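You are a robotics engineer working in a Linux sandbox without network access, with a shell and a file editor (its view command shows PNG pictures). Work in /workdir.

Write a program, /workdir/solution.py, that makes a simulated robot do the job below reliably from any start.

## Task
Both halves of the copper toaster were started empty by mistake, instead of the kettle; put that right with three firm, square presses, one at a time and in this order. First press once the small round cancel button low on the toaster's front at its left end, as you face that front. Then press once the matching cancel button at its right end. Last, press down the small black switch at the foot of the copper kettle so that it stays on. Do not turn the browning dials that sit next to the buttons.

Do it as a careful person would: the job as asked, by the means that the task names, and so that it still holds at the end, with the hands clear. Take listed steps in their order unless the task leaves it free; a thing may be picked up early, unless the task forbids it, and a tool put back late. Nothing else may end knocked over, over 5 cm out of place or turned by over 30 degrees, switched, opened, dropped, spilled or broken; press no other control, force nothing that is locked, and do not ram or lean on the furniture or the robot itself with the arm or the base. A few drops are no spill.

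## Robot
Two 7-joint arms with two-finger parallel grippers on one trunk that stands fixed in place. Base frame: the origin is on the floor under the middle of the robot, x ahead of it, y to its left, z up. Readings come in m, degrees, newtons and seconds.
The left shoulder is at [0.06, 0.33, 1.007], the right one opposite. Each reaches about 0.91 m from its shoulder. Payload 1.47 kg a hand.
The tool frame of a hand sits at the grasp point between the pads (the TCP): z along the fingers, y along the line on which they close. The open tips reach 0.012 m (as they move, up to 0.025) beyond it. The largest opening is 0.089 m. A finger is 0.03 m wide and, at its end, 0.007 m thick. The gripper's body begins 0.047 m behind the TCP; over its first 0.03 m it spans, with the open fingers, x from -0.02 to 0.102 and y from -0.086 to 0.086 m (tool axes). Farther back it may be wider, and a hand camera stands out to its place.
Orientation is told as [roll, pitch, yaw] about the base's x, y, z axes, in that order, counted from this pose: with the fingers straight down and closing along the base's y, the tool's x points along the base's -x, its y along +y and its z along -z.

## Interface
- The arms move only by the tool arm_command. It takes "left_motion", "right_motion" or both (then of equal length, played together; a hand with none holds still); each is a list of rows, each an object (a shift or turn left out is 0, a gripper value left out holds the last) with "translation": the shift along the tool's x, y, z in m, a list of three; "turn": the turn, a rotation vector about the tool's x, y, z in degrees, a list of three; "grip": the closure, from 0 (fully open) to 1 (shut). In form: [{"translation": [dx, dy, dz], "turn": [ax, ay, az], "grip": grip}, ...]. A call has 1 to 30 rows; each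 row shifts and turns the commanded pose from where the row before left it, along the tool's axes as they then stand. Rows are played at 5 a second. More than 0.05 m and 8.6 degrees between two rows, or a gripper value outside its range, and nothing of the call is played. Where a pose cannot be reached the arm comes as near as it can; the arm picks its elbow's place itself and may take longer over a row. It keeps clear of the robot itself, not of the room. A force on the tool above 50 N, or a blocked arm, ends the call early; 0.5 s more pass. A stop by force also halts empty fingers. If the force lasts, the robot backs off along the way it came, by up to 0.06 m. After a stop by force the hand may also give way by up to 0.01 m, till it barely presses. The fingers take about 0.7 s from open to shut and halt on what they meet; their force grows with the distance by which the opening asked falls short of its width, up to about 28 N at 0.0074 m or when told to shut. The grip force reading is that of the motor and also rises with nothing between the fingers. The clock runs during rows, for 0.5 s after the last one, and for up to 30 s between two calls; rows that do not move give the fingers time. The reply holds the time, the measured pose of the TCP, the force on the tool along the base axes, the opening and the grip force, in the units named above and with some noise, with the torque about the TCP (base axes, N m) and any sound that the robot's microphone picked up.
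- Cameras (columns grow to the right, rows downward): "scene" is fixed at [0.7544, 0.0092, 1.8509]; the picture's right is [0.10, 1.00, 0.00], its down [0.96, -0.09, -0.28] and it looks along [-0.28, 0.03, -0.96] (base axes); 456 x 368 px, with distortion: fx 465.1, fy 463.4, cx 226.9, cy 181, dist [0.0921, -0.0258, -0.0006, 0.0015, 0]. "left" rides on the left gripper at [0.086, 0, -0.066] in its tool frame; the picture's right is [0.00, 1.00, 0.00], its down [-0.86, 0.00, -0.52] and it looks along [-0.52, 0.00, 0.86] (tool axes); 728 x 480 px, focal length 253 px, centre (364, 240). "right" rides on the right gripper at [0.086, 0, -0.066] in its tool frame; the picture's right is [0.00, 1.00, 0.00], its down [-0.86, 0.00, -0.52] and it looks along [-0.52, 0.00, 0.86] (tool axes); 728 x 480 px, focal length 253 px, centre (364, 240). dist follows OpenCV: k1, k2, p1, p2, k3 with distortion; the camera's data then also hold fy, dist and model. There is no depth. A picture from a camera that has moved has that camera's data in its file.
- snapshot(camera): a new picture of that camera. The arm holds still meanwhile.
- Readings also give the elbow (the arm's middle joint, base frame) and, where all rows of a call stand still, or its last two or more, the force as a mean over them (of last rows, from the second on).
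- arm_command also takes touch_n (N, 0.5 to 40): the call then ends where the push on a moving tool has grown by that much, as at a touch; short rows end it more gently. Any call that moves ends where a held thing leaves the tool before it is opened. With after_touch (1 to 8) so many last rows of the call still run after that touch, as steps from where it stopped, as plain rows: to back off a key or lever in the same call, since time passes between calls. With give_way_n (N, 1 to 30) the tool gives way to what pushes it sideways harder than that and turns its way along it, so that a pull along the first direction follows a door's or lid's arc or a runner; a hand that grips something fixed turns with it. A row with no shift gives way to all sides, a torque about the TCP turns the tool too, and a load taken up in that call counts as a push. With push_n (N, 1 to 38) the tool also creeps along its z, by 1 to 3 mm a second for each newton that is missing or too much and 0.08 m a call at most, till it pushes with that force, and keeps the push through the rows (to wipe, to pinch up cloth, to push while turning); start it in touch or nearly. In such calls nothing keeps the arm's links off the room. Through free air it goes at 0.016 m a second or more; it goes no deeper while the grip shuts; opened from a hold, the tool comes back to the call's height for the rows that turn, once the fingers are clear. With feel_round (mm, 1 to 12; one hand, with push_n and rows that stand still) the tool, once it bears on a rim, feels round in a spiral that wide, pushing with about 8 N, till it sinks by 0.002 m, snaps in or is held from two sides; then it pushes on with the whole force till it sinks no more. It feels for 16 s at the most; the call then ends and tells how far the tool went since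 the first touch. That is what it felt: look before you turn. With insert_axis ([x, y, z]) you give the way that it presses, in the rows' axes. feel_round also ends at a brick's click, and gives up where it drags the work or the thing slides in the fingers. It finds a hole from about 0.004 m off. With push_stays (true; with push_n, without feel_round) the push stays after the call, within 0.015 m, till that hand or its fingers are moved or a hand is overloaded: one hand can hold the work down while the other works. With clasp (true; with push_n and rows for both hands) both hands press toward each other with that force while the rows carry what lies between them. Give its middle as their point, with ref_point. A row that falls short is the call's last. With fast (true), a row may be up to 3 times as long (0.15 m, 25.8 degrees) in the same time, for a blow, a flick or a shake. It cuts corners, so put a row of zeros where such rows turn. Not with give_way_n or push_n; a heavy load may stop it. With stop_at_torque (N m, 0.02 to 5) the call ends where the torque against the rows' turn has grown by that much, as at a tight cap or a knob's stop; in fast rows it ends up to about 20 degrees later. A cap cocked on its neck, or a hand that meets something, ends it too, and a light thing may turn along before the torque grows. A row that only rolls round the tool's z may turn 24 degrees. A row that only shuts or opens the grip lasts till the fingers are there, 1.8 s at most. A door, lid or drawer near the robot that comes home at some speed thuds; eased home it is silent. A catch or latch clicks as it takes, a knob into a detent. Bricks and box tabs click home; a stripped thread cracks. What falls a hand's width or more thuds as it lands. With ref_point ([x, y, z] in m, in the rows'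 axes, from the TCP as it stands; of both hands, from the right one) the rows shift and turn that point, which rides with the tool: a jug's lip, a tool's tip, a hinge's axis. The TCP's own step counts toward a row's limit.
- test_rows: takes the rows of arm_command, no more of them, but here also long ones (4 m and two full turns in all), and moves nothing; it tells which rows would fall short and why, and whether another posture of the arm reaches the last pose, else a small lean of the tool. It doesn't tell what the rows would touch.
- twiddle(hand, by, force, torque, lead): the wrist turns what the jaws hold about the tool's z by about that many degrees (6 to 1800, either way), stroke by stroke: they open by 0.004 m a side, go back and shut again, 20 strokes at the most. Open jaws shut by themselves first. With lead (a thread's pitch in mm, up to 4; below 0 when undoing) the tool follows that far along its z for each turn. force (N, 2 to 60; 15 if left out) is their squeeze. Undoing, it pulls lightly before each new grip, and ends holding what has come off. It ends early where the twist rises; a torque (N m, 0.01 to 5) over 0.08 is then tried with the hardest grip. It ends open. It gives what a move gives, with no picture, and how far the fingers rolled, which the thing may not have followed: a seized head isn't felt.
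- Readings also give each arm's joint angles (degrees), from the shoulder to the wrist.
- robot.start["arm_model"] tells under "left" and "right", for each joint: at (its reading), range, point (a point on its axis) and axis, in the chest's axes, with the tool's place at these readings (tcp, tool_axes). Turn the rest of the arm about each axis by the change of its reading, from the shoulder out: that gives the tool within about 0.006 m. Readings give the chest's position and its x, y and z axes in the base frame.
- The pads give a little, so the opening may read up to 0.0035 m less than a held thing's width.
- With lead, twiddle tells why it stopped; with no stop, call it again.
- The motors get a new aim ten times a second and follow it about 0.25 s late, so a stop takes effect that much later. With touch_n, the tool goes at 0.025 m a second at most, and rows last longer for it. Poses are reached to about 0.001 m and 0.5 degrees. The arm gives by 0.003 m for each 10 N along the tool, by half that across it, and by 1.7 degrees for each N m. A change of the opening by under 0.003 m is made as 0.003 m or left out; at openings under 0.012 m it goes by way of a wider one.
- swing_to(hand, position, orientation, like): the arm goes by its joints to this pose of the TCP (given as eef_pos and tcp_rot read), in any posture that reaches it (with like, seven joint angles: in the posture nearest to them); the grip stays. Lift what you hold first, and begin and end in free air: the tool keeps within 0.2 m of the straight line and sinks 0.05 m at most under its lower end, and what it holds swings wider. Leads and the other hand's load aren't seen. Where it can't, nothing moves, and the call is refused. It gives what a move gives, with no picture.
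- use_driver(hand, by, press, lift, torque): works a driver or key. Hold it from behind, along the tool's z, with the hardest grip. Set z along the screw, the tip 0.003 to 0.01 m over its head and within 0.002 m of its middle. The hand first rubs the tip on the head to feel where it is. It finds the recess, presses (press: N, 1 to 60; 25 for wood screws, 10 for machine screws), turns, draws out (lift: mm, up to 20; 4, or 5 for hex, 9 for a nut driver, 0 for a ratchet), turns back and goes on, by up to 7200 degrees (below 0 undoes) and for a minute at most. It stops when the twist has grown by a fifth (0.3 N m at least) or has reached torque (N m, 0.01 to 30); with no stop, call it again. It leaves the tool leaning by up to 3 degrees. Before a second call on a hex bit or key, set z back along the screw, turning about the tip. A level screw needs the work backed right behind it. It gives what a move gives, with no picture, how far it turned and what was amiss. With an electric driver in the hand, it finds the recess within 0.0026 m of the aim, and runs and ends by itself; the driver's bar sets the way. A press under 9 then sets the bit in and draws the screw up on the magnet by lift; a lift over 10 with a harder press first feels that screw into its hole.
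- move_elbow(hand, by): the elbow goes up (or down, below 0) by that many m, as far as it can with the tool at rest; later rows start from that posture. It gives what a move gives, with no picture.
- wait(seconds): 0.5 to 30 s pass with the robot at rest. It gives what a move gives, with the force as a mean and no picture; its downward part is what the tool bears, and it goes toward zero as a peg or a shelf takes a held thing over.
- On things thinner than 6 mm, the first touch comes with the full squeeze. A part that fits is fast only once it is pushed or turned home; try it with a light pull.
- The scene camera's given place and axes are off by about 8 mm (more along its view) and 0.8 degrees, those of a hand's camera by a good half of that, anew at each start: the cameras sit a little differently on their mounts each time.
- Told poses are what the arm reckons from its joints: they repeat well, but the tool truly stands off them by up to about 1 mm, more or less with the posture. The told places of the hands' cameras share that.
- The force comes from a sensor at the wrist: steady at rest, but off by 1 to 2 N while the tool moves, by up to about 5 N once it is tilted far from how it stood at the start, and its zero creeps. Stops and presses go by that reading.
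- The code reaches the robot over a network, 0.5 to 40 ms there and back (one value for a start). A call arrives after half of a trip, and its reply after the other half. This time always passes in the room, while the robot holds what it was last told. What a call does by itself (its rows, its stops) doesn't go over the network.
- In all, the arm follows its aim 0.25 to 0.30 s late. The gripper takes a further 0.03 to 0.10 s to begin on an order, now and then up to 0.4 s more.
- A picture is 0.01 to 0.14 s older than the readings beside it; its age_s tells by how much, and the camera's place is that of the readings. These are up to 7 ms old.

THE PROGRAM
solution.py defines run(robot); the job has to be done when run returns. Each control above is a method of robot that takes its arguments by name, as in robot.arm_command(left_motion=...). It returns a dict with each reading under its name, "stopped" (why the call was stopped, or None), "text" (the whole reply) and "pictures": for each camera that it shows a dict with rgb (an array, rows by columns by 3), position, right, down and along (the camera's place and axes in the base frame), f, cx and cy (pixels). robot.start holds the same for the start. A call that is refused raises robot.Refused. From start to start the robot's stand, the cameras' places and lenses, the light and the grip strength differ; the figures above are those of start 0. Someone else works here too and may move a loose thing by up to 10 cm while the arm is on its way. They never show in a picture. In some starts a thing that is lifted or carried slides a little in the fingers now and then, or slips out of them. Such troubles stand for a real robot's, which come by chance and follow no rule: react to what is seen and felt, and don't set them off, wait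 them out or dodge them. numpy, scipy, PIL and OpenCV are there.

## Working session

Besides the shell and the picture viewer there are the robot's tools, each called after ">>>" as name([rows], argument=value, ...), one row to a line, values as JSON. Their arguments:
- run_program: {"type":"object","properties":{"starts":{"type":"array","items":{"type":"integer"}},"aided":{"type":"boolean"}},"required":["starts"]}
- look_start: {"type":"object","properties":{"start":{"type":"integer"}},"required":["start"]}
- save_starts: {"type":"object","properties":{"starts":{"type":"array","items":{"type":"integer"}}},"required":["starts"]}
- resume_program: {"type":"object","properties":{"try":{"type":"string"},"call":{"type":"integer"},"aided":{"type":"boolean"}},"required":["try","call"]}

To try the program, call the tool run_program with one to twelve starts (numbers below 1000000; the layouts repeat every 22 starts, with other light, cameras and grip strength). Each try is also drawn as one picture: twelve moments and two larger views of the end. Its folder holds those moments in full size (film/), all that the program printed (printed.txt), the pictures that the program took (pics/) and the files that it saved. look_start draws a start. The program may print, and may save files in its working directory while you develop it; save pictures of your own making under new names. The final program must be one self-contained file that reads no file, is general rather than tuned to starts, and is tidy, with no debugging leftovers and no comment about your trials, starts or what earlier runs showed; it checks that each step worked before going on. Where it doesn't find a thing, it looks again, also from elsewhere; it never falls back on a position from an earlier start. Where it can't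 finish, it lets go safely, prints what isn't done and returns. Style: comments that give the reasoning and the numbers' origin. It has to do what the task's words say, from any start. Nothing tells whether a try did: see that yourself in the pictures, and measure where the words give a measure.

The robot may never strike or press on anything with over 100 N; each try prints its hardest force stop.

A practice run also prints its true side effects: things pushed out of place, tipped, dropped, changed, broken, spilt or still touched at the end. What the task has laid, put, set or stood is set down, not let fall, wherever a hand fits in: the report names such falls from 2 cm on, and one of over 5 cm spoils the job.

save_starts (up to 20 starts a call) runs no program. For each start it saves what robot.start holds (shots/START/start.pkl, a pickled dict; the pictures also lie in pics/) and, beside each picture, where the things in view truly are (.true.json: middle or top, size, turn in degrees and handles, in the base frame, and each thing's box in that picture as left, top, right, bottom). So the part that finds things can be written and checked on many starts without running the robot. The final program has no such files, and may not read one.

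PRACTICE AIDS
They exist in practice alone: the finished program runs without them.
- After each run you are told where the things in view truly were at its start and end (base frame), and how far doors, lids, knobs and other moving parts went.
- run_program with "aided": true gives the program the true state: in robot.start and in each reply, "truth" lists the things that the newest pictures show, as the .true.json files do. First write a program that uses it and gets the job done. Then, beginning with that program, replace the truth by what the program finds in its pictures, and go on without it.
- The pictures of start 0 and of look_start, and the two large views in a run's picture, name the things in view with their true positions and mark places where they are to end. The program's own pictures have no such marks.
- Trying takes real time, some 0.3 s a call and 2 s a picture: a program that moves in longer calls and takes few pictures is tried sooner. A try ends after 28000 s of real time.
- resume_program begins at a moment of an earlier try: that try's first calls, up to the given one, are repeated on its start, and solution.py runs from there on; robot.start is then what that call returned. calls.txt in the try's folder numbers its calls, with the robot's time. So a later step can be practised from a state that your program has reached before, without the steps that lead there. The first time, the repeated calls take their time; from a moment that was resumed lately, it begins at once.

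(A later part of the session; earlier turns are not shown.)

View /workdir/dev/m_scene_0.png

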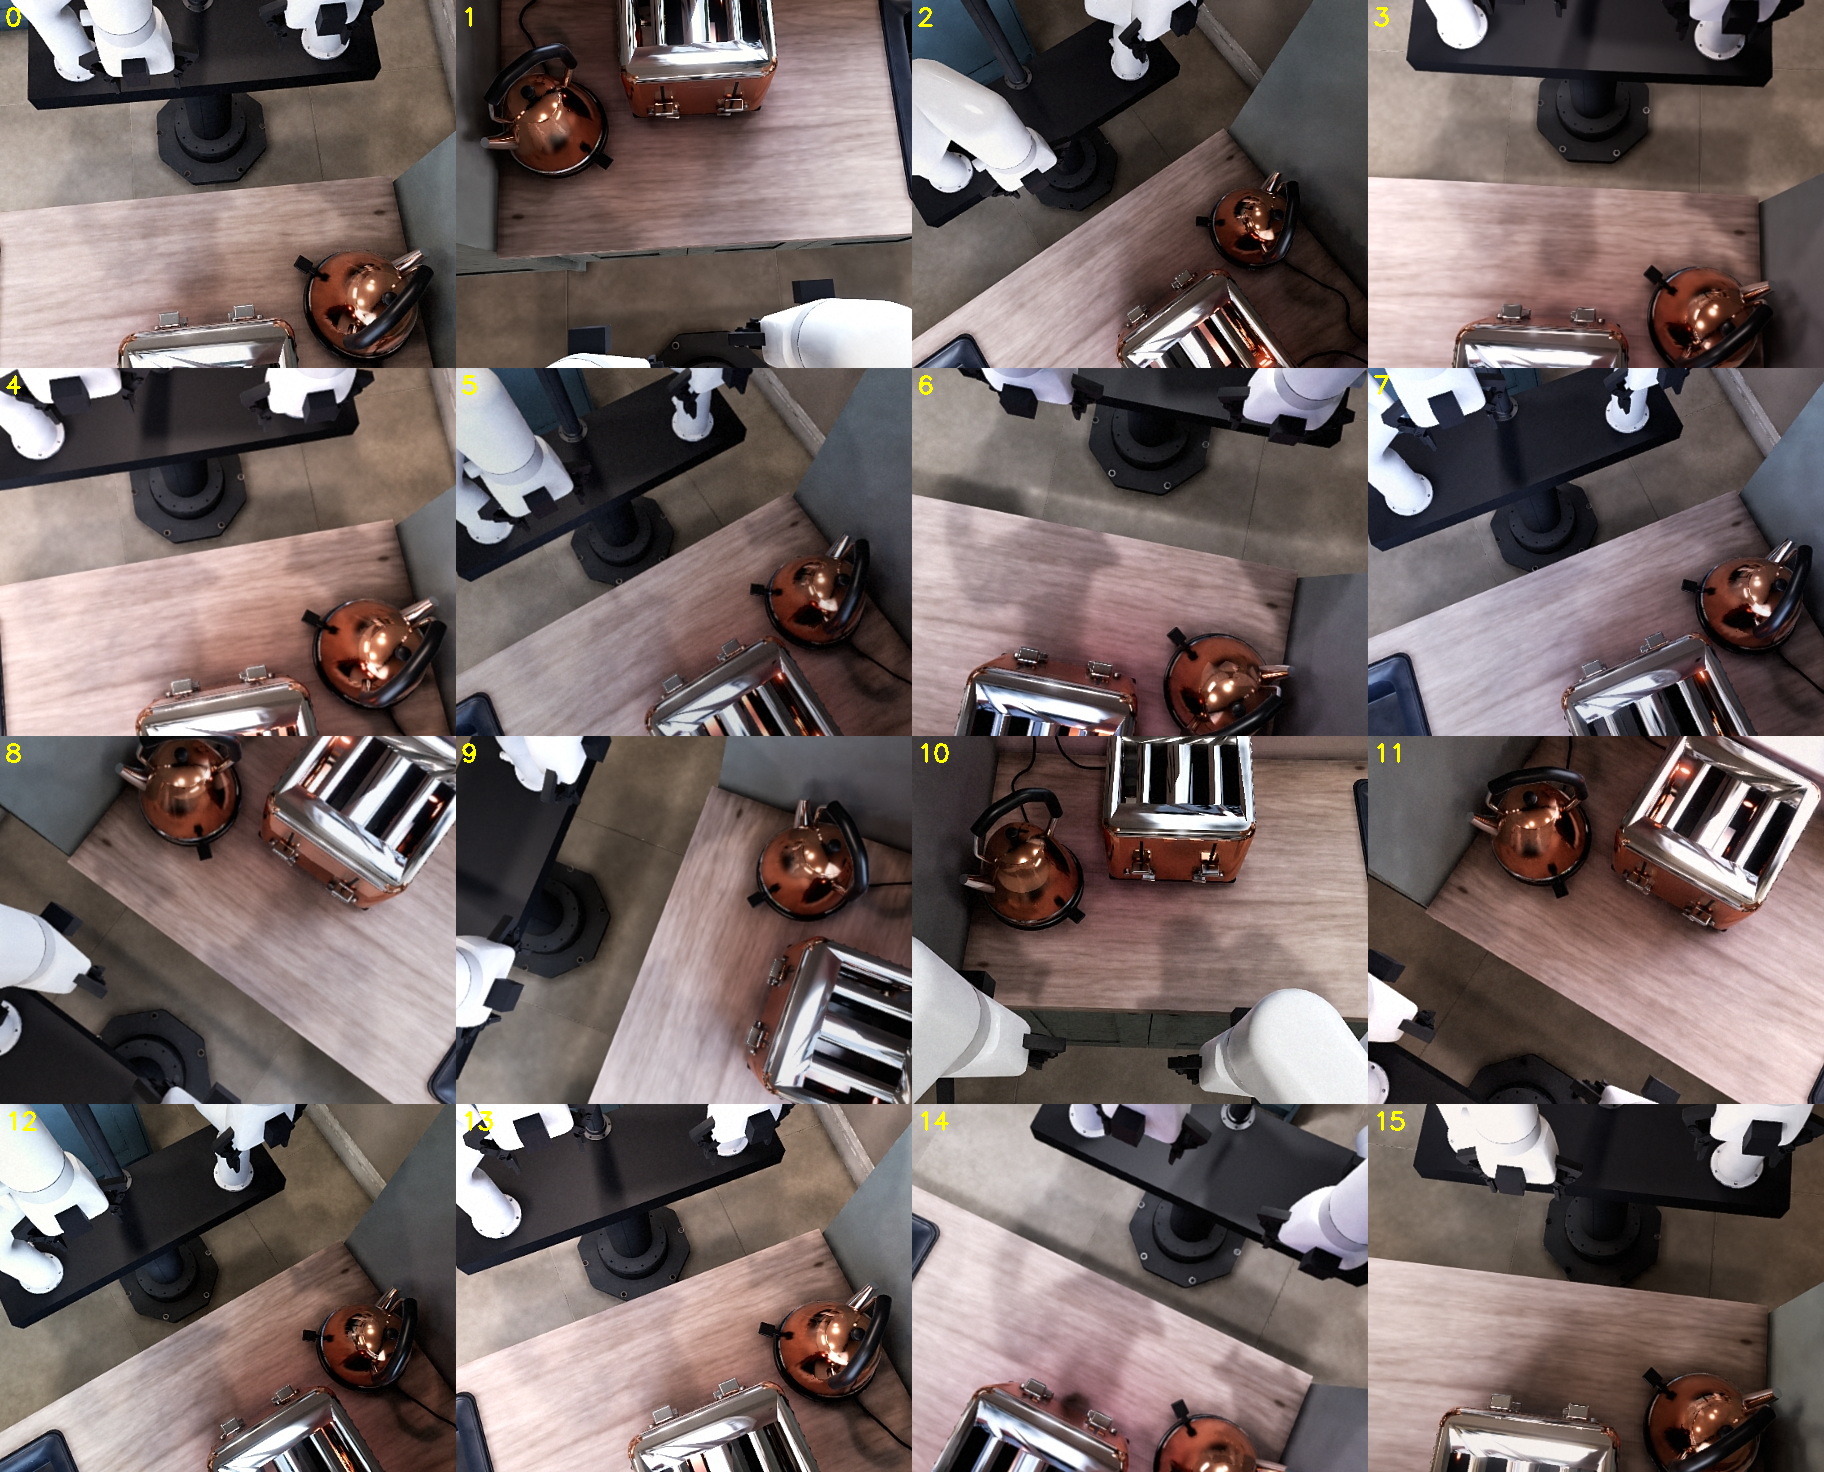

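View /workdir/dev/m_right_0.png

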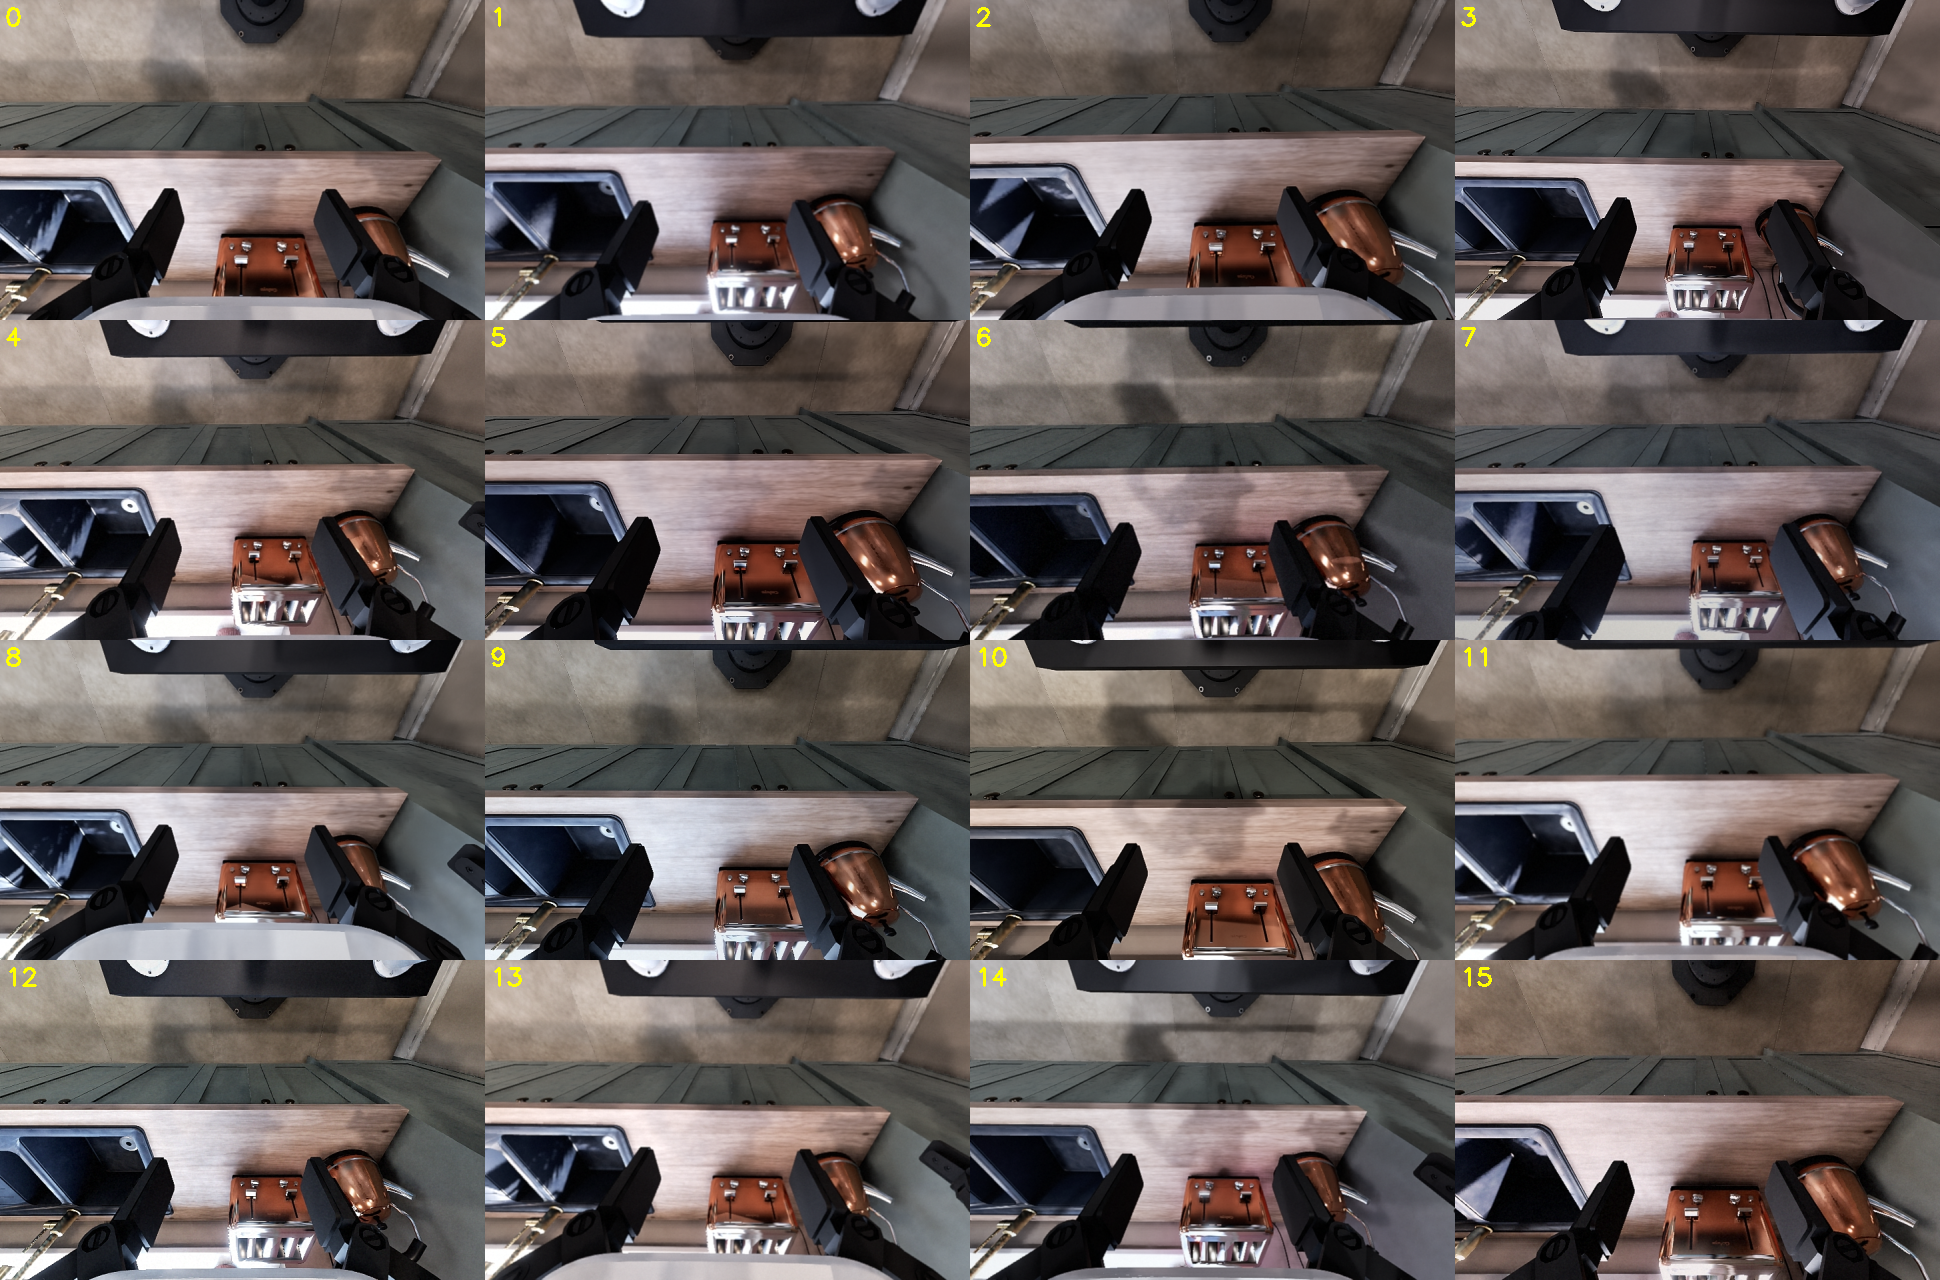

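```bash
cd /workdir; cat > dev/mounts.py <<'E'
import pickle,os,numpy as np,cv2
np.set_printoptions(precision=4,suppress=True)
for s in sorted(int(d) for d in os.listdir('shots')):
    st=pickle.load(open(f'shots/{s}/start.pkl','rb'))
    out=[]
    for h in ('left','right'):
        p=st['pictures'][h]; R=np.diag([-1,1,-1.])
        out.append((R.T@(p['position']-np.array(st[h+'_eef_pos'])), R.T@p['along'],p['f'],p['rgb'].shape, 'dist' in p))
    print(s,*out[0],'|',*out[1][:3], st['pictures']['scene']['rgb'].shape)
st=pickle.load(open('shots/10/start.pkl','rb'))
a=st['pictures']['right']['rgb'][340:480,290:500,::-1]
cv2.imwrite('dev/z.png',cv2.resize(a,None,fx=6,fy=6,interpolation=cv2.INTER_CUBIC))
E
python3 dev/mounts.py
```

```text
0 [ 0.0863  0.0005 -0.0663] [-0.5163  0.0019  0.8564] 253.0 (480, 728, 3) False | [ 0.0863  0.0004 -0.0657] [-0.5164  0.0028  0.8563] 253.0 (368, 456, 3)
1 [ 0.087  -0.0004 -0.0663] [-0.5174  0.0019  0.8558] 253.0 (480, 728, 3) False | [ 0.0872 -0.0001 -0.0663] [-0.5166  0.0018  0.8562] 253.0 (368, 456, 3)
2 [ 0.0873  0.0005 -0.0661] [-0.517  -0.0012  0.856 ] 253.0 (480, 728, 3) False | [ 0.0866  0.0004 -0.0661] [-0.5166 -0.0004  0.8562] 253.0 (368, 456, 3)
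3 [ 0.0864 -0.0005 -0.0662] [-0.5158  0.0019  0.8567] 253.0 (480, 728, 3) False | [ 0.087  -0.0002 -0.066 ] [-0.5165  0.0004  0.8563] 253.0 (368, 456, 3)
4 [ 0.0863 -0.0008 -0.0663] [-0.5155  0.001   0.8569] 253.0 (480, 728, 3) False | [ 0.0868 -0.0003 -0.0661] [-0.5158 -0.0007  0.8568] 253.0 (368, 456, 3)
5 [ 0.0867  0.0007 -0.0659] [-0.517  -0.0004  0.856 ] 253.0 (480, 728, 3) False | [ 0.0866  0.0007 -0.0661] [-0.516   0.      0.8566] 253.0 (368, 456, 3)
6 [ 0.0864  0.0003 -0.066 ] [-0.5169 -0.0007  0.856 ] 253.0 (480, 728, 3) False | [ 0.087   0.     -0.0663] [-0.5167  0.0008  0.8562] 253.0 (368, 456, 3)
7 [ 0.0862 -0.0002 -0.0664] [-0.5169  0.0014  0.8561] 253.0 (480, 728, 3) False | [ 0.0863 -0.0007 -0.0661] [-0.5167  0.0011  0.8562] 253.0 (368, 456, 3)
8 [ 0.0865  0.0001 -0.0661] [-0.5188  0.0005  0.8549] 253.0 (480, 728, 3) False | [ 0.0859  0.     -0.0664] [-0.5171 -0.0001  0.8559] 253.0 (368, 456, 3)
9 [ 0.0864  0.0006 -0.0659] [-0.5175  0.0001  0.8557] 253.0 (480, 728, 3) False | [ 0.0862  0.0008 -0.0659] [-0.518   0.0005  0.8554] 253.0 (368, 456, 3)
10 [ 0.0865  0.0002 -0.0663] [-0.5168 -0.0003  0.8561] 253.0 (480, 728, 3) False | [ 0.0862  0.0003 -0.0659] [-0.5157 -0.0015  0.8568] 253.0 (368, 456, 3)
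11 [ 0.0858  0.0004 -0.0662] [-0.5172 -0.0009  0.8559] 253.0 (480, 728, 3) False | [ 0.0856  0.0003 -0.0661] [-0.5183 -0.0008  0.8552] 253.0 (368, 456, 3)
12 [ 0.0859  0.0005 -0.066 ] [-0.516  -0.0003  0.8566] 253.0 (480, 728, 3) False | [ 0.0857  0.0001 -0.0663] [-0.517   0.0016  0.856 ] 253.0 (368, 456, 3)
13 [ 0.087   0.0002 -0.0658] [-0.5176  0.0001  0.8556] 253.0 (480, 728, 3) False | [ 0.0866  0.0005 -0.0664] [-0.5157 -0.0004  0.8568] 253.0 (368, 456, 3)
14 [ 0.0859 -0.0003 -0.066 ] [-0.5172  0.0022  0.8558] 253.0 (480, 728, 3) False | [ 0.086   0.     -0.0662] [-0.5185  0.0003  0.8551] 253.0 (368, 456, 3)
15 [ 0.086  -0.0003 -0.0658] [-0.517  -0.0016  0.856 ] 253.0 (480, 728, 3) False | [ 0.0863 -0.0003 -0.0664] [-0.5169 -0.0013  0.856 ] 253.0 (368, 456, 3)
16 [ 0.0864 -0.0003 -0.0662] [-0.5176 -0.0012  0.8556] 253.0 (480, 728, 3) False | [ 0.086  -0.0006 -0.0654] [-0.5176 -0.0008  0.8556] 253.0 (368, 456, 3)
17 [ 0.0872  0.0002 -0.0661] [-0.5172 -0.0013  0.8559] 253.0 (480, 728, 3) False | [ 0.0867  0.0002 -0.0663] [-0.5155 -0.0019  0.8568] 253.0 (368, 456, 3)
18 [ 0.0866 -0.0002 -0.0663] [-0.5162 -0.0008  0.8565] 253.0 (480, 728, 3) False | [ 0.0865 -0.0001 -0.0664] [-0.515  -0.0011  0.8571] 253.0 (368, 456, 3)
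19 [ 0.087   0.0002 -0.0661] [-0.5173  0.0003  0.8559] 253.0 (480, 728, 3) False | [ 0.0872  0.0003 -0.0662] [-0.517   0.0005  0.856 ] 253.0 (368, 456, 3)
20 [ 0.0868  0.0007 -0.0659] [-0.5195  0.0009  0.8544] 253.0 (480, 728, 3) False | [ 0.086   0.0005 -0.0662] [-0.5175  0.      0.8557] 253.0 (368, 456, 3)
21 [ 0.0862  0.0004 -0.066 ] [-0.5166  0.0007  0.8562] 253.0 (480, 728, 3) False | [ 0.0861  0.0004 -0.0661] [-0.5168  0.001   0.8561] 253.0 (368, 456, 3)
22 [ 0.0864  0.0005 -0.0662] [-0.5164  0.0007  0.8564] 253.0 (480, 728, 3) False | [ 0.0863  0.001  -0.0664] [-0.5162  0.0001  0.8566] 253.0 (368, 456, 3)
23 [ 0.0862  0.0003 -0.0661] [-0.5169 -0.0012  0.8561] 253.0 (480, 728, 3) False | [ 0.0859  0.     -0.0663] [-0.5166 -0.0011  0.8562] 253.0 (368, 456, 3)
24 [ 0.0871  0.0005 -0.0664] [-0.5168 -0.0006  0.8561] 253.0 (480, 728, 3) False | [ 0.0868  0.0006 -0.0662] [-0.5159 -0.0007  0.8566] 253.0 (368, 456, 3)
25 [ 0.0862  0.     -0.066 ] [-0.5165  0.0007  0.8563] 253.0 (480, 728, 3) False | [ 0.0862 -0.0005 -0.0663] [-0.5168  0.0012  0.8561] 253.0 (368, 456, 3)
44 [ 0.0862  0.     -0.0659] [-0.5176  0.0003  0.8557] 253.0 (480, 728, 3) False | [ 0.0862 -0.0004 -0.0661] [-0.5178  0.0003  0.8555] 253.0 (368, 456, 3)
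45 [ 0.0863 -0.0004 -0.066 ] [-0.5192  0.0007  0.8547] 253.0 (480, 728, 3) False | [ 0.0862 -0.0006 -0.0663] [-0.5178  0.      0.8554] 253.0 (368, 456, 3)
```

View /workdir/dev/z.png

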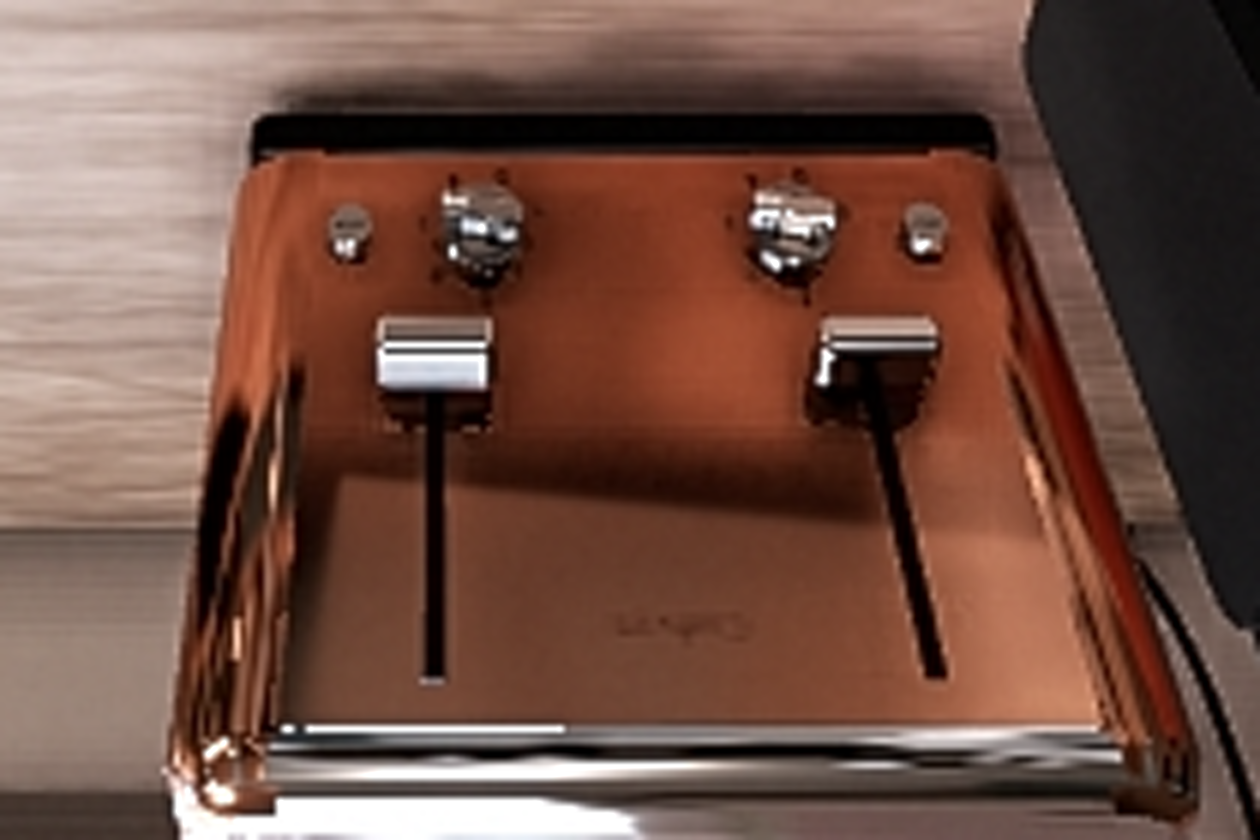

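```bash
cd /workdir; cat > dev/kin.py <<'E'
import numpy as np
from scipy.spatial.transform import Rotation as Rot
from scipy.optimize import least_squares
R0=np.diag([-1.,1,-1])
def rpy2R(r): return Rot.from_euler('xyz',r,degrees=True).as_matrix()@R0
def R2rpy(R): return Rot.from_matrix(R@R0).as_euler('xyz',degrees=True)
def frame(z,xh):
    z=np.array(z,float);z/=np.linalg.norm(z);x=np.array(xh,float);x-=z*(x@z);x/=np.linalg.norm(x)
    return np.column_stack([x,np.cross(z,x),z])
def fwd(tilt,yaw=0):
    t,y=np.radians([tilt,yaw]);return frame([np.cos(t)*np.cos(y),np.cos(t)*np.sin(y),-np.sin(t)],[0,0,1])
def rod(a,t):
    K=np.array([[0,-a[2],a[1]],[a[2],0,-a[0]],[-a[1],a[0],0]]);return np.eye(3)+np.sin(t)*K+(1-np.cos(t))*K@K
class Arm:
    def __init__(s,st,h):
        m=st['arm_model'][h];c=np.array(st['chest position'])
        s.at=np.array(m['at']);s.rng=np.array(m['range']);s.P=np.array(m['point'])+c;s.A=np.array(m['axis']);s.A/=np.linalg.norm(s.A,axis=1)[:,None]
        s.tcp=np.array(m['tcp'])+c;s.R=np.array(m['tool_axes']).T
    def fk(s,q):
        R=np.eye(3);t=np.zeros(3);pts=[]
        for p,a,d in zip(s.P,s.A,np.radians(q-s.at)):
            pts.append(R@p+t);Q=rod(a,d);t=R@(p-Q@p)+t;R=R@Q
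        return R@s.tcp+t,R@s.R,np.array(pts)
    def ik(s,p,R,q0,w=1e-4):
        def f(q):
            a,B,_=s.fk(q);return np.r_[(a-p)*10,Rot.from_matrix(B@R.T).as_rotvec()*2,(q-q0)*w]
        r=least_squares(f,np.clip(q0,s.rng[:,0]+4,s.rng[:,1]-4),bounds=(s.rng[:,0]+3,s.rng[:,1]-3))
        return r.x,np.linalg.norm(r.fun[:6])
E
cat > dev/k1.py <<'E'
import pickle,sys;sys.path.insert(0,'dev')
from kin import *
np.set_printoptions(precision=3,suppress=True,linewidth=160)
st=pickle.load(open('shots/0/start.pkl','rb'));a=Arm(st,'right')
rng=np.random.default_rng(0)
for p in ([0.745,0.058,0.965],[0.695,-0.128,0.965],[0.45,-0.05,1.12]):
  print(p);out=[]
  for i in range(60):
    q0=rng.uniform([-30,-30,-90,20,-170,-90,-170],[120,90,90,150,170,150,170])
    q,e=a.ik(np.array(p),fwd(10),q0)
    if e<3e-3:
        pts=a.fk(q)[2];out.append((pts[4][2],q,pts[3],pts[4]))
  out.sort(key=lambda o:-o[0])
  for o in out[::3]: print('  ',o[1].round(0),'elbow',o[2],'wrist',o[3])
E
python3 dev/k1.py
```

```text
[0.745, 0.058, 0.965]
   [  65.   99. -123.   51.  -99.  -36. -145.] elbow [ 0.224 -0.082  0.991] wrist [0.513 0.102 1.069]
   [  61.   48.  -37.   81. -104.   25.  140.] elbow [ 0.208 -0.131  1.171] wrist [0.512 0.009 1.065]
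   [  49.   44.  -19.   82. -111.   34.  137.] elbow [ 0.228 -0.161  1.185] wrist [0.512 0.006 1.062]
   [  67.   90. -102.   46. -131.  -28. -130.] elbow [ 0.222 -0.081  1.017] wrist [0.51  0.116 1.056]
   [  20.   44.   23.   84. -126.   50.  127.] elbow [ 0.276 -0.229  1.185] wrist [ 0.51  -0.003  1.052]
   [  13.   46.   33.   85. -130.   55.  123.] elbow [ 0.289 -0.247  1.178] wrist [ 0.509 -0.005  1.049]
   [  11.   47.   36.   85. -131.   56.  122.] elbow [ 0.293 -0.252  1.175] wrist [ 0.509 -0.006  1.048]
   [  32.  103.  140.   42.  -27.  -66. -117.] elbow [ 0.29  -0.143  0.982] wrist [0.508 0.126 1.042]
   [  66.   86.  -86.   41. -162.  -27. -112.] elbow [ 0.229 -0.086  1.025] wrist [0.507 0.129 1.036]
   [  46.   88. -135.    6. -115.  -45. -108.] elbow [ 0.288 -0.144  1.053] wrist [0.506 0.13  1.032]
   [ 27.  85.  74.  41.  24. -66. -88.] elbow [ 0.298 -0.152  1.021] wrist [0.501 0.134 1.005]
   [ 31.  76.  46.  45.  45. -61. -75.] elbow [ 0.292 -0.148  1.043] wrist [0.499 0.131 0.989]
   [ 35.  72.  32.  47.  55. -58. -69.] elbow [ 0.285 -0.142  1.053] wrist [0.497 0.129 0.982]
   [ 38.  70.  20.  49.  63. -54. -65.] elbow [ 0.278 -0.135  1.061] wrist [0.496 0.127 0.977]
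   [ 62.  74. -40.  49. 113. -31. -63.] elbow [ 0.228 -0.089  1.05 ] wrist [0.496 0.126 0.974]
   [ 47.  68.  -2.  51.  77. -46. -59.] elbow [ 0.26  -0.118  1.068] wrist [0.495 0.123 0.969]
   [ 53.  69. -15.  52.  87. -41. -57.] elbow [ 0.248 -0.107  1.067] wrist [0.495 0.122 0.967]
   [ 82. 107. -99.  80.  94.  16.  15.] elbow [ 0.152 -0.058  0.928] wrist [0.489 0.039 0.935]
[0.695, -0.128, 0.965]
   [  64.   26.  -45.  114. -145.   31.  172.] elbow [ 0.165 -0.2    1.253] wrist [ 0.465 -0.139  1.082]
   [  78.   37.  -62.  112. -149.   24. -172.] elbow [ 0.145 -0.146  1.225] wrist [ 0.465 -0.118  1.082]
   [  37.   20.  -15.  116. -144.   38.  160.] elbow [ 0.185 -0.253  1.266] wrist [ 0.464 -0.154  1.078]
   [  18.   19.    5.  117. -144.   42.  154.] elbow [ 0.195 -0.281  1.267] wrist [ 0.464 -0.161  1.075]
   [  -4.   21.   29.  118. -145.   46.  147.] elbow [ 0.209 -0.315  1.264] wrist [ 0.463 -0.169  1.071]
   [  88.   61.  -77.  108. -168.   15. -130.] elbow [ 0.119 -0.069  1.137] wrist [ 0.46  -0.07   1.056]
   [  89.   65.  -79.  107. -172.   14. -123.] elbow [ 0.116 -0.062  1.124] wrist [ 0.459 -0.064  1.049]
   [ 91.  77. -82. 107. 172.  14. -95.] elbow [ 0.106 -0.042  1.065] wrist [ 0.453 -0.052  1.014]
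   [ 91.  77. -82. 107. 172.  14. -95.] elbow [ 0.106 -0.042  1.065] wrist [ 0.453 -0.052  1.014]
   [ 131.  -83.  -92.  124. -167.   75.   93.] elbow [ 0.291 -0.515  1.039] wrist [ 0.453 -0.204  1.012]
   [ 172.  -52. -129.  112.   31.  -73.  -47.] elbow [ 0.313 -0.326  1.163] wrist [ 0.443 -0.072  0.957]
   [ 74.  53. -57. 123.  23. -42.  32.] elbow [ 0.172 -0.1    1.16 ] wrist [ 0.441 -0.168  0.944]
   [ 18.  38.  16. 115.  36. -62. -24.] elbow [ 0.267 -0.249  1.205] wrist [ 0.44  -0.097  0.939]
   [ 27.  37.   4. 116.  36. -59. -18.] elbow [ 0.254 -0.228  1.208] wrist [ 0.439 -0.105  0.937]
   [ 37.  37.  -9. 117.  36. -56. -10.] elbow [ 0.238 -0.203  1.208] wrist [ 0.439 -0.114  0.934]
   [ 47.  39. -21. 119.  35. -53.  -3.] elbow [ 0.224 -0.181  1.205] wrist [ 0.439 -0.124  0.933]
   [ 51.  40. -26. 119.  34. -51.   1.] elbow [ 0.217 -0.17   1.202] wrist [ 0.439 -0.129  0.933]
[0.45, -0.05, 1.12]
   [ -42.  -69.   60.  126. -133.  -20. -172.] elbow [-0.107 -0.119  1.135] wrist [ 0.22  -0.04   1.237]
   [  96.  115. -149.  132.  -77.  -75.  162.] elbow [ 0.057 -0.044  0.924] wrist [ 0.219 -0.074  1.234]
   [ -40.  -63.   68.  122. -168.  -17. -136.] elbow [-0.103 -0.131  1.157] wrist [0.216 0.003 1.216]
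   [ 140.   62. -111.  122. -172.  -17. -131.] elbow [-0.102 -0.132  1.159] wrist [0.216 0.007 1.212]
   [ 25. -27.  24. 143. -94.  42. 120.] elbow [-0.033 -0.35   1.289] wrist [ 0.213 -0.116  1.2  ]
   [ 48. -25.   5. 143. -98.  52. 119.] elbow [ 0.006 -0.384  1.295] wrist [ 0.213 -0.117  1.199]
   [  74.  -26.  -16.  144. -102.   62.  117.] elbow [ 0.051 -0.414  1.292] wrist [ 0.213 -0.118  1.197]
   [ 160.   52. -127.  145.  -71.    9.  113.] elbow [-0.124 -0.219  1.213] wrist [ 0.212 -0.12   1.192]
   [ -22.  100.  119.  152. -166.  132.   69.] elbow [ 0.348 -0.399  0.979] wrist [ 0.202 -0.121  1.136]
   [-14. 115. 118. 152. 172. 132.  51.] elbow [ 0.339 -0.353  0.906] wrist [ 0.199 -0.109  1.116]
   [-28. -66.  68. 152.  12.  -2.  48.] elbow [-0.147 -0.164  1.142] wrist [ 0.198 -0.106  1.112]
   [ 34.   3.  34. 133.  80. -69. -45.] elbow [ 0.091 -0.273  1.297] wrist [0.198 0.004 1.11 ]
   [ 71.   2.  -3. 133.  81. -67. -45.] elbow [ 0.084 -0.27   1.298] wrist [0.198 0.004 1.11 ]
   [108.   3. -41. 133.  82. -65. -45.] elbow [ 0.076 -0.267  1.297] wrist [0.198 0.004 1.11 ]
   [-36. -10. 101. 133.  85. -58. -44.] elbow [ 0.04  -0.252  1.293] wrist [0.197 0.002 1.109]
   [-32. -20.  93. 133.  90. -49. -43.] elbow [ 0.001 -0.232  1.282] wrist [0.197 0.002 1.108]
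```

```bash
cd /workdir; cat > dev/common.py <<'E'
import pickle
class Hand:
    def __init__(s,robot,h):
        s.robot=robot;s.h=h;s.r=robot.start;s.arm=Arm(robot.start,h);s.log=[]
    def pose(s): return np.array(s.r[s.h+'_eef_pos']),rpy2R(s.r[s.h+'_tcp_rot'])
    def q(s): return np.array(s.r[s.h+'_joint angles'])
    def cmd(s,rows,**k):
        s.r=s.robot.arm_command(**{s.h+'_motion':rows},**k);return s.r
    def move(s,p,R=None,step=0.03,**k):
        p0,Ra=s.pose();R=Ra if R is None else R;p=np.array(p,float)
        rv=Rot.from_matrix(Ra.T@R).as_rotvec()
        n=int(max(1,np.ceil(np.linalg.norm(p-p0)/step),np.ceil(np.degrees(np.linalg.norm(rv))/6)))
        rows=[]
        for i in range(n):
            Ri=Ra@Rot.from_rotvec(rv*i/n).as_matrix()
            rows.append({'translation':(Ri.T@(p-p0)/n).tolist(),'turn':np.degrees(rv/n).tolist()})
        s.cmd(rows,**k);s.rep('move',p);return s.r
    def rep(s,n,p=None):
        print(n,s.h,p,'->',s.r[s.h+'_eef_pos'],s.r[s.h+'_tcp_rot'],'q',s.q().round(0).tolist(),'F',s.r[s.h+'_wrist_force'],s.r['stopped'],'t',s.r['time'],list(s.r.get('pictures',{})))
    def swing(s,p,R,like):
        q,e=s.arm.ik(np.array(p),R,np.array(like,float))
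        s.r=s.robot.swing_to(hand=s.h,position=list(map(float,p)),orientation=R2rpy(R).tolist(),like=q.tolist());s.rep('swing',p)
    def snap(s,tag,cam=None):
        r=s.robot.snapshot(camera=cam or s.h);s.log.append((tag,r));return r
E
cat > dev/e1.py <<'E'
def run(robot):
    T={t['name']:t for t in robot.start['truth']}
    L=np.array(T['left cancel button']['handles'][0]);Rb=L-[0,0.186,0];S=np.array(T['kettle switch']['handles'][0]);M=(L+Rb)/2
    r=Hand(robot,'right');l=Hand(robot,'left')
    r.snap('open')
    x=r.cmd([{'grip':1.0}]);print(x['text'],x.keys());r.snap('shut')
    r.swing([0.45,-0.08,1.15],fwd(10),[30,0,0,135,-120,45,130]);r.snap('survey')
    r.move(M+[-0.15,0,0.06]);r.snap('mid')
    r.move(M+[-0.12,0,0.0]);r.snap('midlow');r.snap('scene','scene');r.snap('side','left')
    r.move(L+[-0.08,0,0]);r.snap('L8')
    r.move(L+[-0.04,0,0]);r.snap('L4');r.snap('side','left')
    r.move(L+[-0.08,0,0]);r.move(Rb+[-0.08,0,0]);r.snap('R8')
    r.move(Rb+[-0.04,0,0]);r.snap('R4')
    r.move(Rb+[-0.15,0,0]);r.move([0.48,-0.25,1.12])
    l.cmd([{'grip':1.0}])
    Rk=frame([0.62*.12,0.78*.12,-1],[-0.62,-0.78,0])
    l.move(S+[-0.07,-0.07,0.15],Rk);l.snap('k1')
    l.move(S+[-0.03,-0.03,0.08],Rk);l.snap('k2')
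    l.move(S+[0,0,0.04],Rk);l.snap('k3');l.snap('scene','scene')
    r.move([0.48,-0.05,1.02],fwd(10,40));r.snap('side')
    pickle.dump(r.log+l.log,open('log.pkl','wb'))
E
cat dev/kin.py dev/common.py dev/e1.py > solution.py
```

```text
(no output)
```

>>> run_program(starts=[0], aided=true)

```text
start 0: the program ran to its end; ended at 33 s after 33 calls; force stops 0; side effects: none; picture: runs/003_start0/film.png
truly, at the start (base frame, m): left cancel button middle [0.761, 0.058, 0.965], slid to -0.0 (shut 0.0, open 0.003); right cancel button middle [0.761, -0.128, 0.965], slid to -0.0 (shut 0.0, open 0.003); kettle switch middle [0.674, 0.154, 0.949], turned to 0.0 degrees (shut 0.0, open 14.0); kettle lid middle [0.752, 0.25, 1.088], turned to -0.0 degrees (shut 0.0, open 105.0); right browning dial middle [0.757, -0.085, 0.965], turned to 100.0 degrees (shut 0.0, open 250.0); left browning dial middle [0.757, 0.015, 0.965], turned to 100.0 degrees (shut 0.0, open 250.0); kettle middle [0.746, 0.256, 1.063], turned -50.0 degrees
truly, at the end (base frame, m): left cancel button middle [0.761, 0.058, 0.965], slid to -0.0 (shut 0.0, open 0.003); right cancel button middle [0.761, -0.128, 0.965], slid to -0.0 (shut 0.0, open 0.003); kettle switch middle [0.674, 0.154, 0.949], turned to 0.0 degrees (shut 0.0, open 14.0); kettle middle [0.746, 0.256, 1.063], turned -50.0 degrees; kettle base middle [0.755, 0.25, 0.921], turned 8.0 degrees; kettle lid middle [0.752, 0.25, 1.088], turned to -0.0 degrees (shut 0.0, open 105.0); left browning dial middle [0.757, 0.015, 0.965], turned to 100.0 degrees (shut 0.0, open 250.0); left toaster lever middle [0.852, 0.03, 0.962], slid to 0.0673 (shut 0.0, open 0.068); right browning dial middle [0.757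, -0.085, 0.965], turned to 100.0 degrees (shut 0.0, open 250.0); toaster middle [0.895, -0.035, 1.007], turned -90.0 degrees; right toaster lever middle [0.852, -0.1, 0.962], slid to 0.0673 (shut 0.0, open 0.068); kettle cord middle [1.03, 0.286, 1.018]; toaster cord middle [1.067, 0.18, 1.033]
truly, parts that move: left cancel button slides from 0 (shut) to 3 (open) mm: -0 at the start, -0 to -0 on the way, -0 at the end; right cancel button slides from 0 (shut) to 3 (open) mm: -0 at the start, -0 to -0 on the way, -0 at the end; kettle switch turns from 0 (shut) to 14 (open) degrees: 0 at the start, 0 to 0 on the way, 0 at the end; kettle lid turns from 0 (shut) to 105 (open) degrees: -0 at the start, -0 to -0 on the way, -0 at the end; right browning dial turns from 0 (shut) to 250 (open) degrees: 100 at the start, 100 to 100 on the way, 100 at the end; left browning dial turns from 0 (shut) to 250 (open) degrees: 100 at the start, 100 to 100 on the way, 100 at the end; right toaster lever slides from 0 (shut) to 68 (open) mm: 67.3 at the start, 67.3 to 67.3 on the way, 67.3 at the end; left toaster lever slides from 0 (shut) to 68 (open) mm: 67.3 at the start, 67.3 to 67.3 on the way, 67.3 at the end
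_force', 'right_mean force', 'right_ft_torque', 'right_opening', 'right_gripper_force', 'right_joint angles', 'right_elbow', "right joints allow a turn about the tool's z of", 'chest position', 'chest axes', 'truth', 'pictures'])
swing right [0.45, -0.08, 1.15] -> [0.4499, -0.0799, 1.1494] [1.0, 79.9, -179.2] q [39.0, -32.0, 8.0, 145.0, -94.0, 44.0, 112.0] F [-0.4, 0.1, 0.2] None t 7.2 []
move right [ 0.608 -0.035  1.025] -> [0.6081, -0.0344, 1.0268] [1.2, 79.9, -179.1] q [34.0, 7.0, 5.0, 123.0, -121.0, 46.0, 138.0] F [-0.6, 0.5, 0.2] None t 10.0 []
move right [ 0.638 -0.035  0.965] -> [0.6376, -0.0346, 0.9653] [0.9, 80.0, -179.4] q [32.0, 18.0, 4.0, 120.0, -128.0, 49.0, 146.0] F [-0.5, 0.2, 0.4] None t 11.3 []
move right [0.678 0.058 0.965] -> [0.6772, 0.0581, 0.965] [1.0, 79.9, -179.4] q [36.0, 32.0, 7.0, 99.0, -120.0, 50.0, 135.0] F [-0.8, 0.9, 0.4] None t 12.7 []
move right [0.718 0.058 0.965] -> [0.7185, 0.0585, 0.9645] [1.3, 79.9, -179.0] q [33.0, 38.0, 7.0, 90.0, -120.0, 47.0, 133.0] F [-0.6, 0.3, 0.0] None t 13.7 []
move right [0.678 0.058 0.965] -> [0.6778, 0.0577, 0.9654] [0.4, 80.0, -179.5] q [37.0, 32.0, 6.0, 99.0, -120.0, 49.0, 136.0] F [-0.6, 0.5, 0.3] None t 14.8 []
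move right [ 0.678 -0.128  0.965] -> [0.6781, -0.1274, 0.964] [0.5, 80.0, -179.4] q [24.0, 16.0, -0.0, 121.0, -144.0, 42.0, 156.0] F [-0.6, 0.3, 0.4] None t 17.5 []
move right [ 0.718 -0.128  0.965] -> [0.718, -0.1286, 0.9655] [0.4, 80.0, -179.6] q [22.0, 22.0, -0.0, 112.0, -145.0, 39.0, 155.0] F [-0.7, 0.5, 0.3] None t 18.6 []
move right [ 0.608 -0.128  0.965] -> [0.6075, -0.1274, 0.9653] [0.5, 80.0, -179.5] q [26.0, 6.0, 3.0, 135.0, -140.0, 47.0, 156.0] F [-0.5, 0.6, 0.3] None t 20.0 []
move right [ 0.48 -0.25  1.12] -> [0.4798, -0.2502, 1.1199] [0.5, 79.9, -179.4] q [16.0, -43.0, -6.0, 153.0, -131.0, 16.0, 130.0] F [-0.5, 0.9, 0.1] None t 22.2 []
move left [0.601 0.08  1.103] -> [0.601, 0.0804, 1.104] [-0.1, -6.8, 51.6] q [48.0, 29.0, -34.0, 60.0, 9.0, 93.0, -109.0] F [-0.1, -0.1, -0.2] None t 26.8 []
move left [0.641 0.12  1.033] -> [0.6406, 0.1196, 1.0329] [-0.1, -6.8, 51.6] q [46.0, 32.0, -36.0, 69.0, 12.0, 82.0, -115.0] F [0.1, -0.1, 0.0] None t 28.9 []
move left [0.671 0.15  0.993] -> [0.6712, 0.1503, 0.9925] [0.3, -6.8, 51.2] q [41.0, 36.0, -35.0, 69.0, 14.0, 77.0, -119.0] F [-0.2, 0.0, -0.6] None t 30.1 []
move right [ 0.48 -0.05  1.02] -> [0.4807, -0.0511, 1.0211] [-0.4, 80.0, -140.5] q [97.0, -40.0, -68.0, 146.0, -175.0, 28.0, 139.0] F [-0.1, 0.4, 0.2] None t 33.0 []
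```

```bash
cd /workdir; ls runs/003_start0 runs/003_start0/pics | tr '\n' ' '; head -c 1500 runs/003_start0/printed.txt; cat > dev/mont.py <<'E'
import pickle,sys,cv2,numpy as np
log=pickle.load(open(sys.argv[1],'rb'));idx=[int(a) for a in sys.argv[2:]]
ims=[]
for i in idx:
    tag,r=log[i]
    for c,p in r['pictures'].items():
        im=np.zeros((480,728,3),np.uint8);a=p['rgb'][:,:,::-1];im[:a.shape[0],:a.shape[1]]=a
        cv2.putText(im,f'{i} {tag} {c}',(5,470),0,0.7,(0,255,255),2);ims.append(im)
while len(ims)%2: ims.append(ims[0]*0)
cv2.imwrite('dev/z.png',np.vstack([np.hstack(ims[i:i+2]) for i in range(0,len(ims),2)]))
E
python3 dev/mont.py runs/003_start0/log.pkl 1 2 3 4 7 8
```

```text
runs/003_start0: calls.txt film film.png log.pkl pics printed.txt solution.py  runs/003_start0/pics: 000_left.json 000_left.png 000_right.json 000_right.png 000_scene.json 000_scene.png 001_right.json 001_right.png 003_right.json 003_right.png 006_right.json 006_right.png 008_right.json 008_right.png 010_right.json 010_right.png 011_scene.json 011_scene.png 012_left.json 012_left.png 014_right.json 014_right.png 016_right.json 016_right.png 017_left.json 017_left.png 021_right.json 021_right.png 023_right.json 023_right.png 029_left.json 029_left.png 032_left.json 032_left.png 034_left.json 034_left.png 035_scene.json 035_scene.png 037_right.json 037_right.png time: 1.5
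left_eef_pos: [0.3518, 0.1727, 1.2201]
left_tcp_rot: [0.0, 0.0, 0.0]
left_wrist_force: [0.0, 0.0, 0.1]
left_mean force: [0.04, -0.03, -0.01]
left_ft_torque: [0.0, 0.0, 0.0]
left_opening: 0.0888
left_gripper_force: 0.1
left_joint angles: [66.5, -23.7, -25.3, 94.5, -10.4, 107.0, -139.9]
left_elbow: [0.0511, 0.407, 1.2939]
right_eef_pos: [0.3809, -0.0909, 1.1833]
right_tcp_rot: [0.0, 0.0, 0.1]
right_wrist_force: [0.0, 0.0, -0.1]
right_mean force: [0.0, -0.01, -0.01]
right_ft_torque: [-0.01, 0.0, 0.0]
right_opening: 0.0
right_gripper_force: 21.5
right_joint angles: [40.7, -11.0, -3.4, 92.8, -0.6, 98.2, -142.8]
right_elbow: [0.0589, -0.3352, 1.3049]
right joints allow a turn about the tool's z of: [320.0, -30.0]
chest position: [-0.0002, -0.0001, 1.0069]
chest axes: [[1.0, 0.0, 0.0], [0.0, 1.0, 0.0], [0.0, 0.0, 1.0]] dict_keys(['stopped', 'text', 'time', 'left_eef_pos', 'left_tcp_rot', 'left_wrist_force', 'left_mean force', 'left_ft_torque', 'left_opening', 'left_gripper_force', 'left_joint angles', 'left_elbow', 'right_eef_pos', 'right_tcp_rot', 'right_wrist_force', 'right_mean force', 'right_ft_torque', 'right_opening', 'right_gripper_force', 'right_joint angles', 'right_elbow', "right joints allow a turn about the tool's z of", 'chest position', 'chest axes', 'truth', 'pictures'])
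swing right [0.45, -0.08, 1.15] -> [0.4499, -0.0799, 1.1494] [1.0, 79.9, -179.2] q [39.0, -32.0, 8.0, 145.0, -94.0, 44.0, 112.0] F [-0.4, 0.1, 0.2] None t 7.2 []
move right [ 0.608 -0.035  1
```

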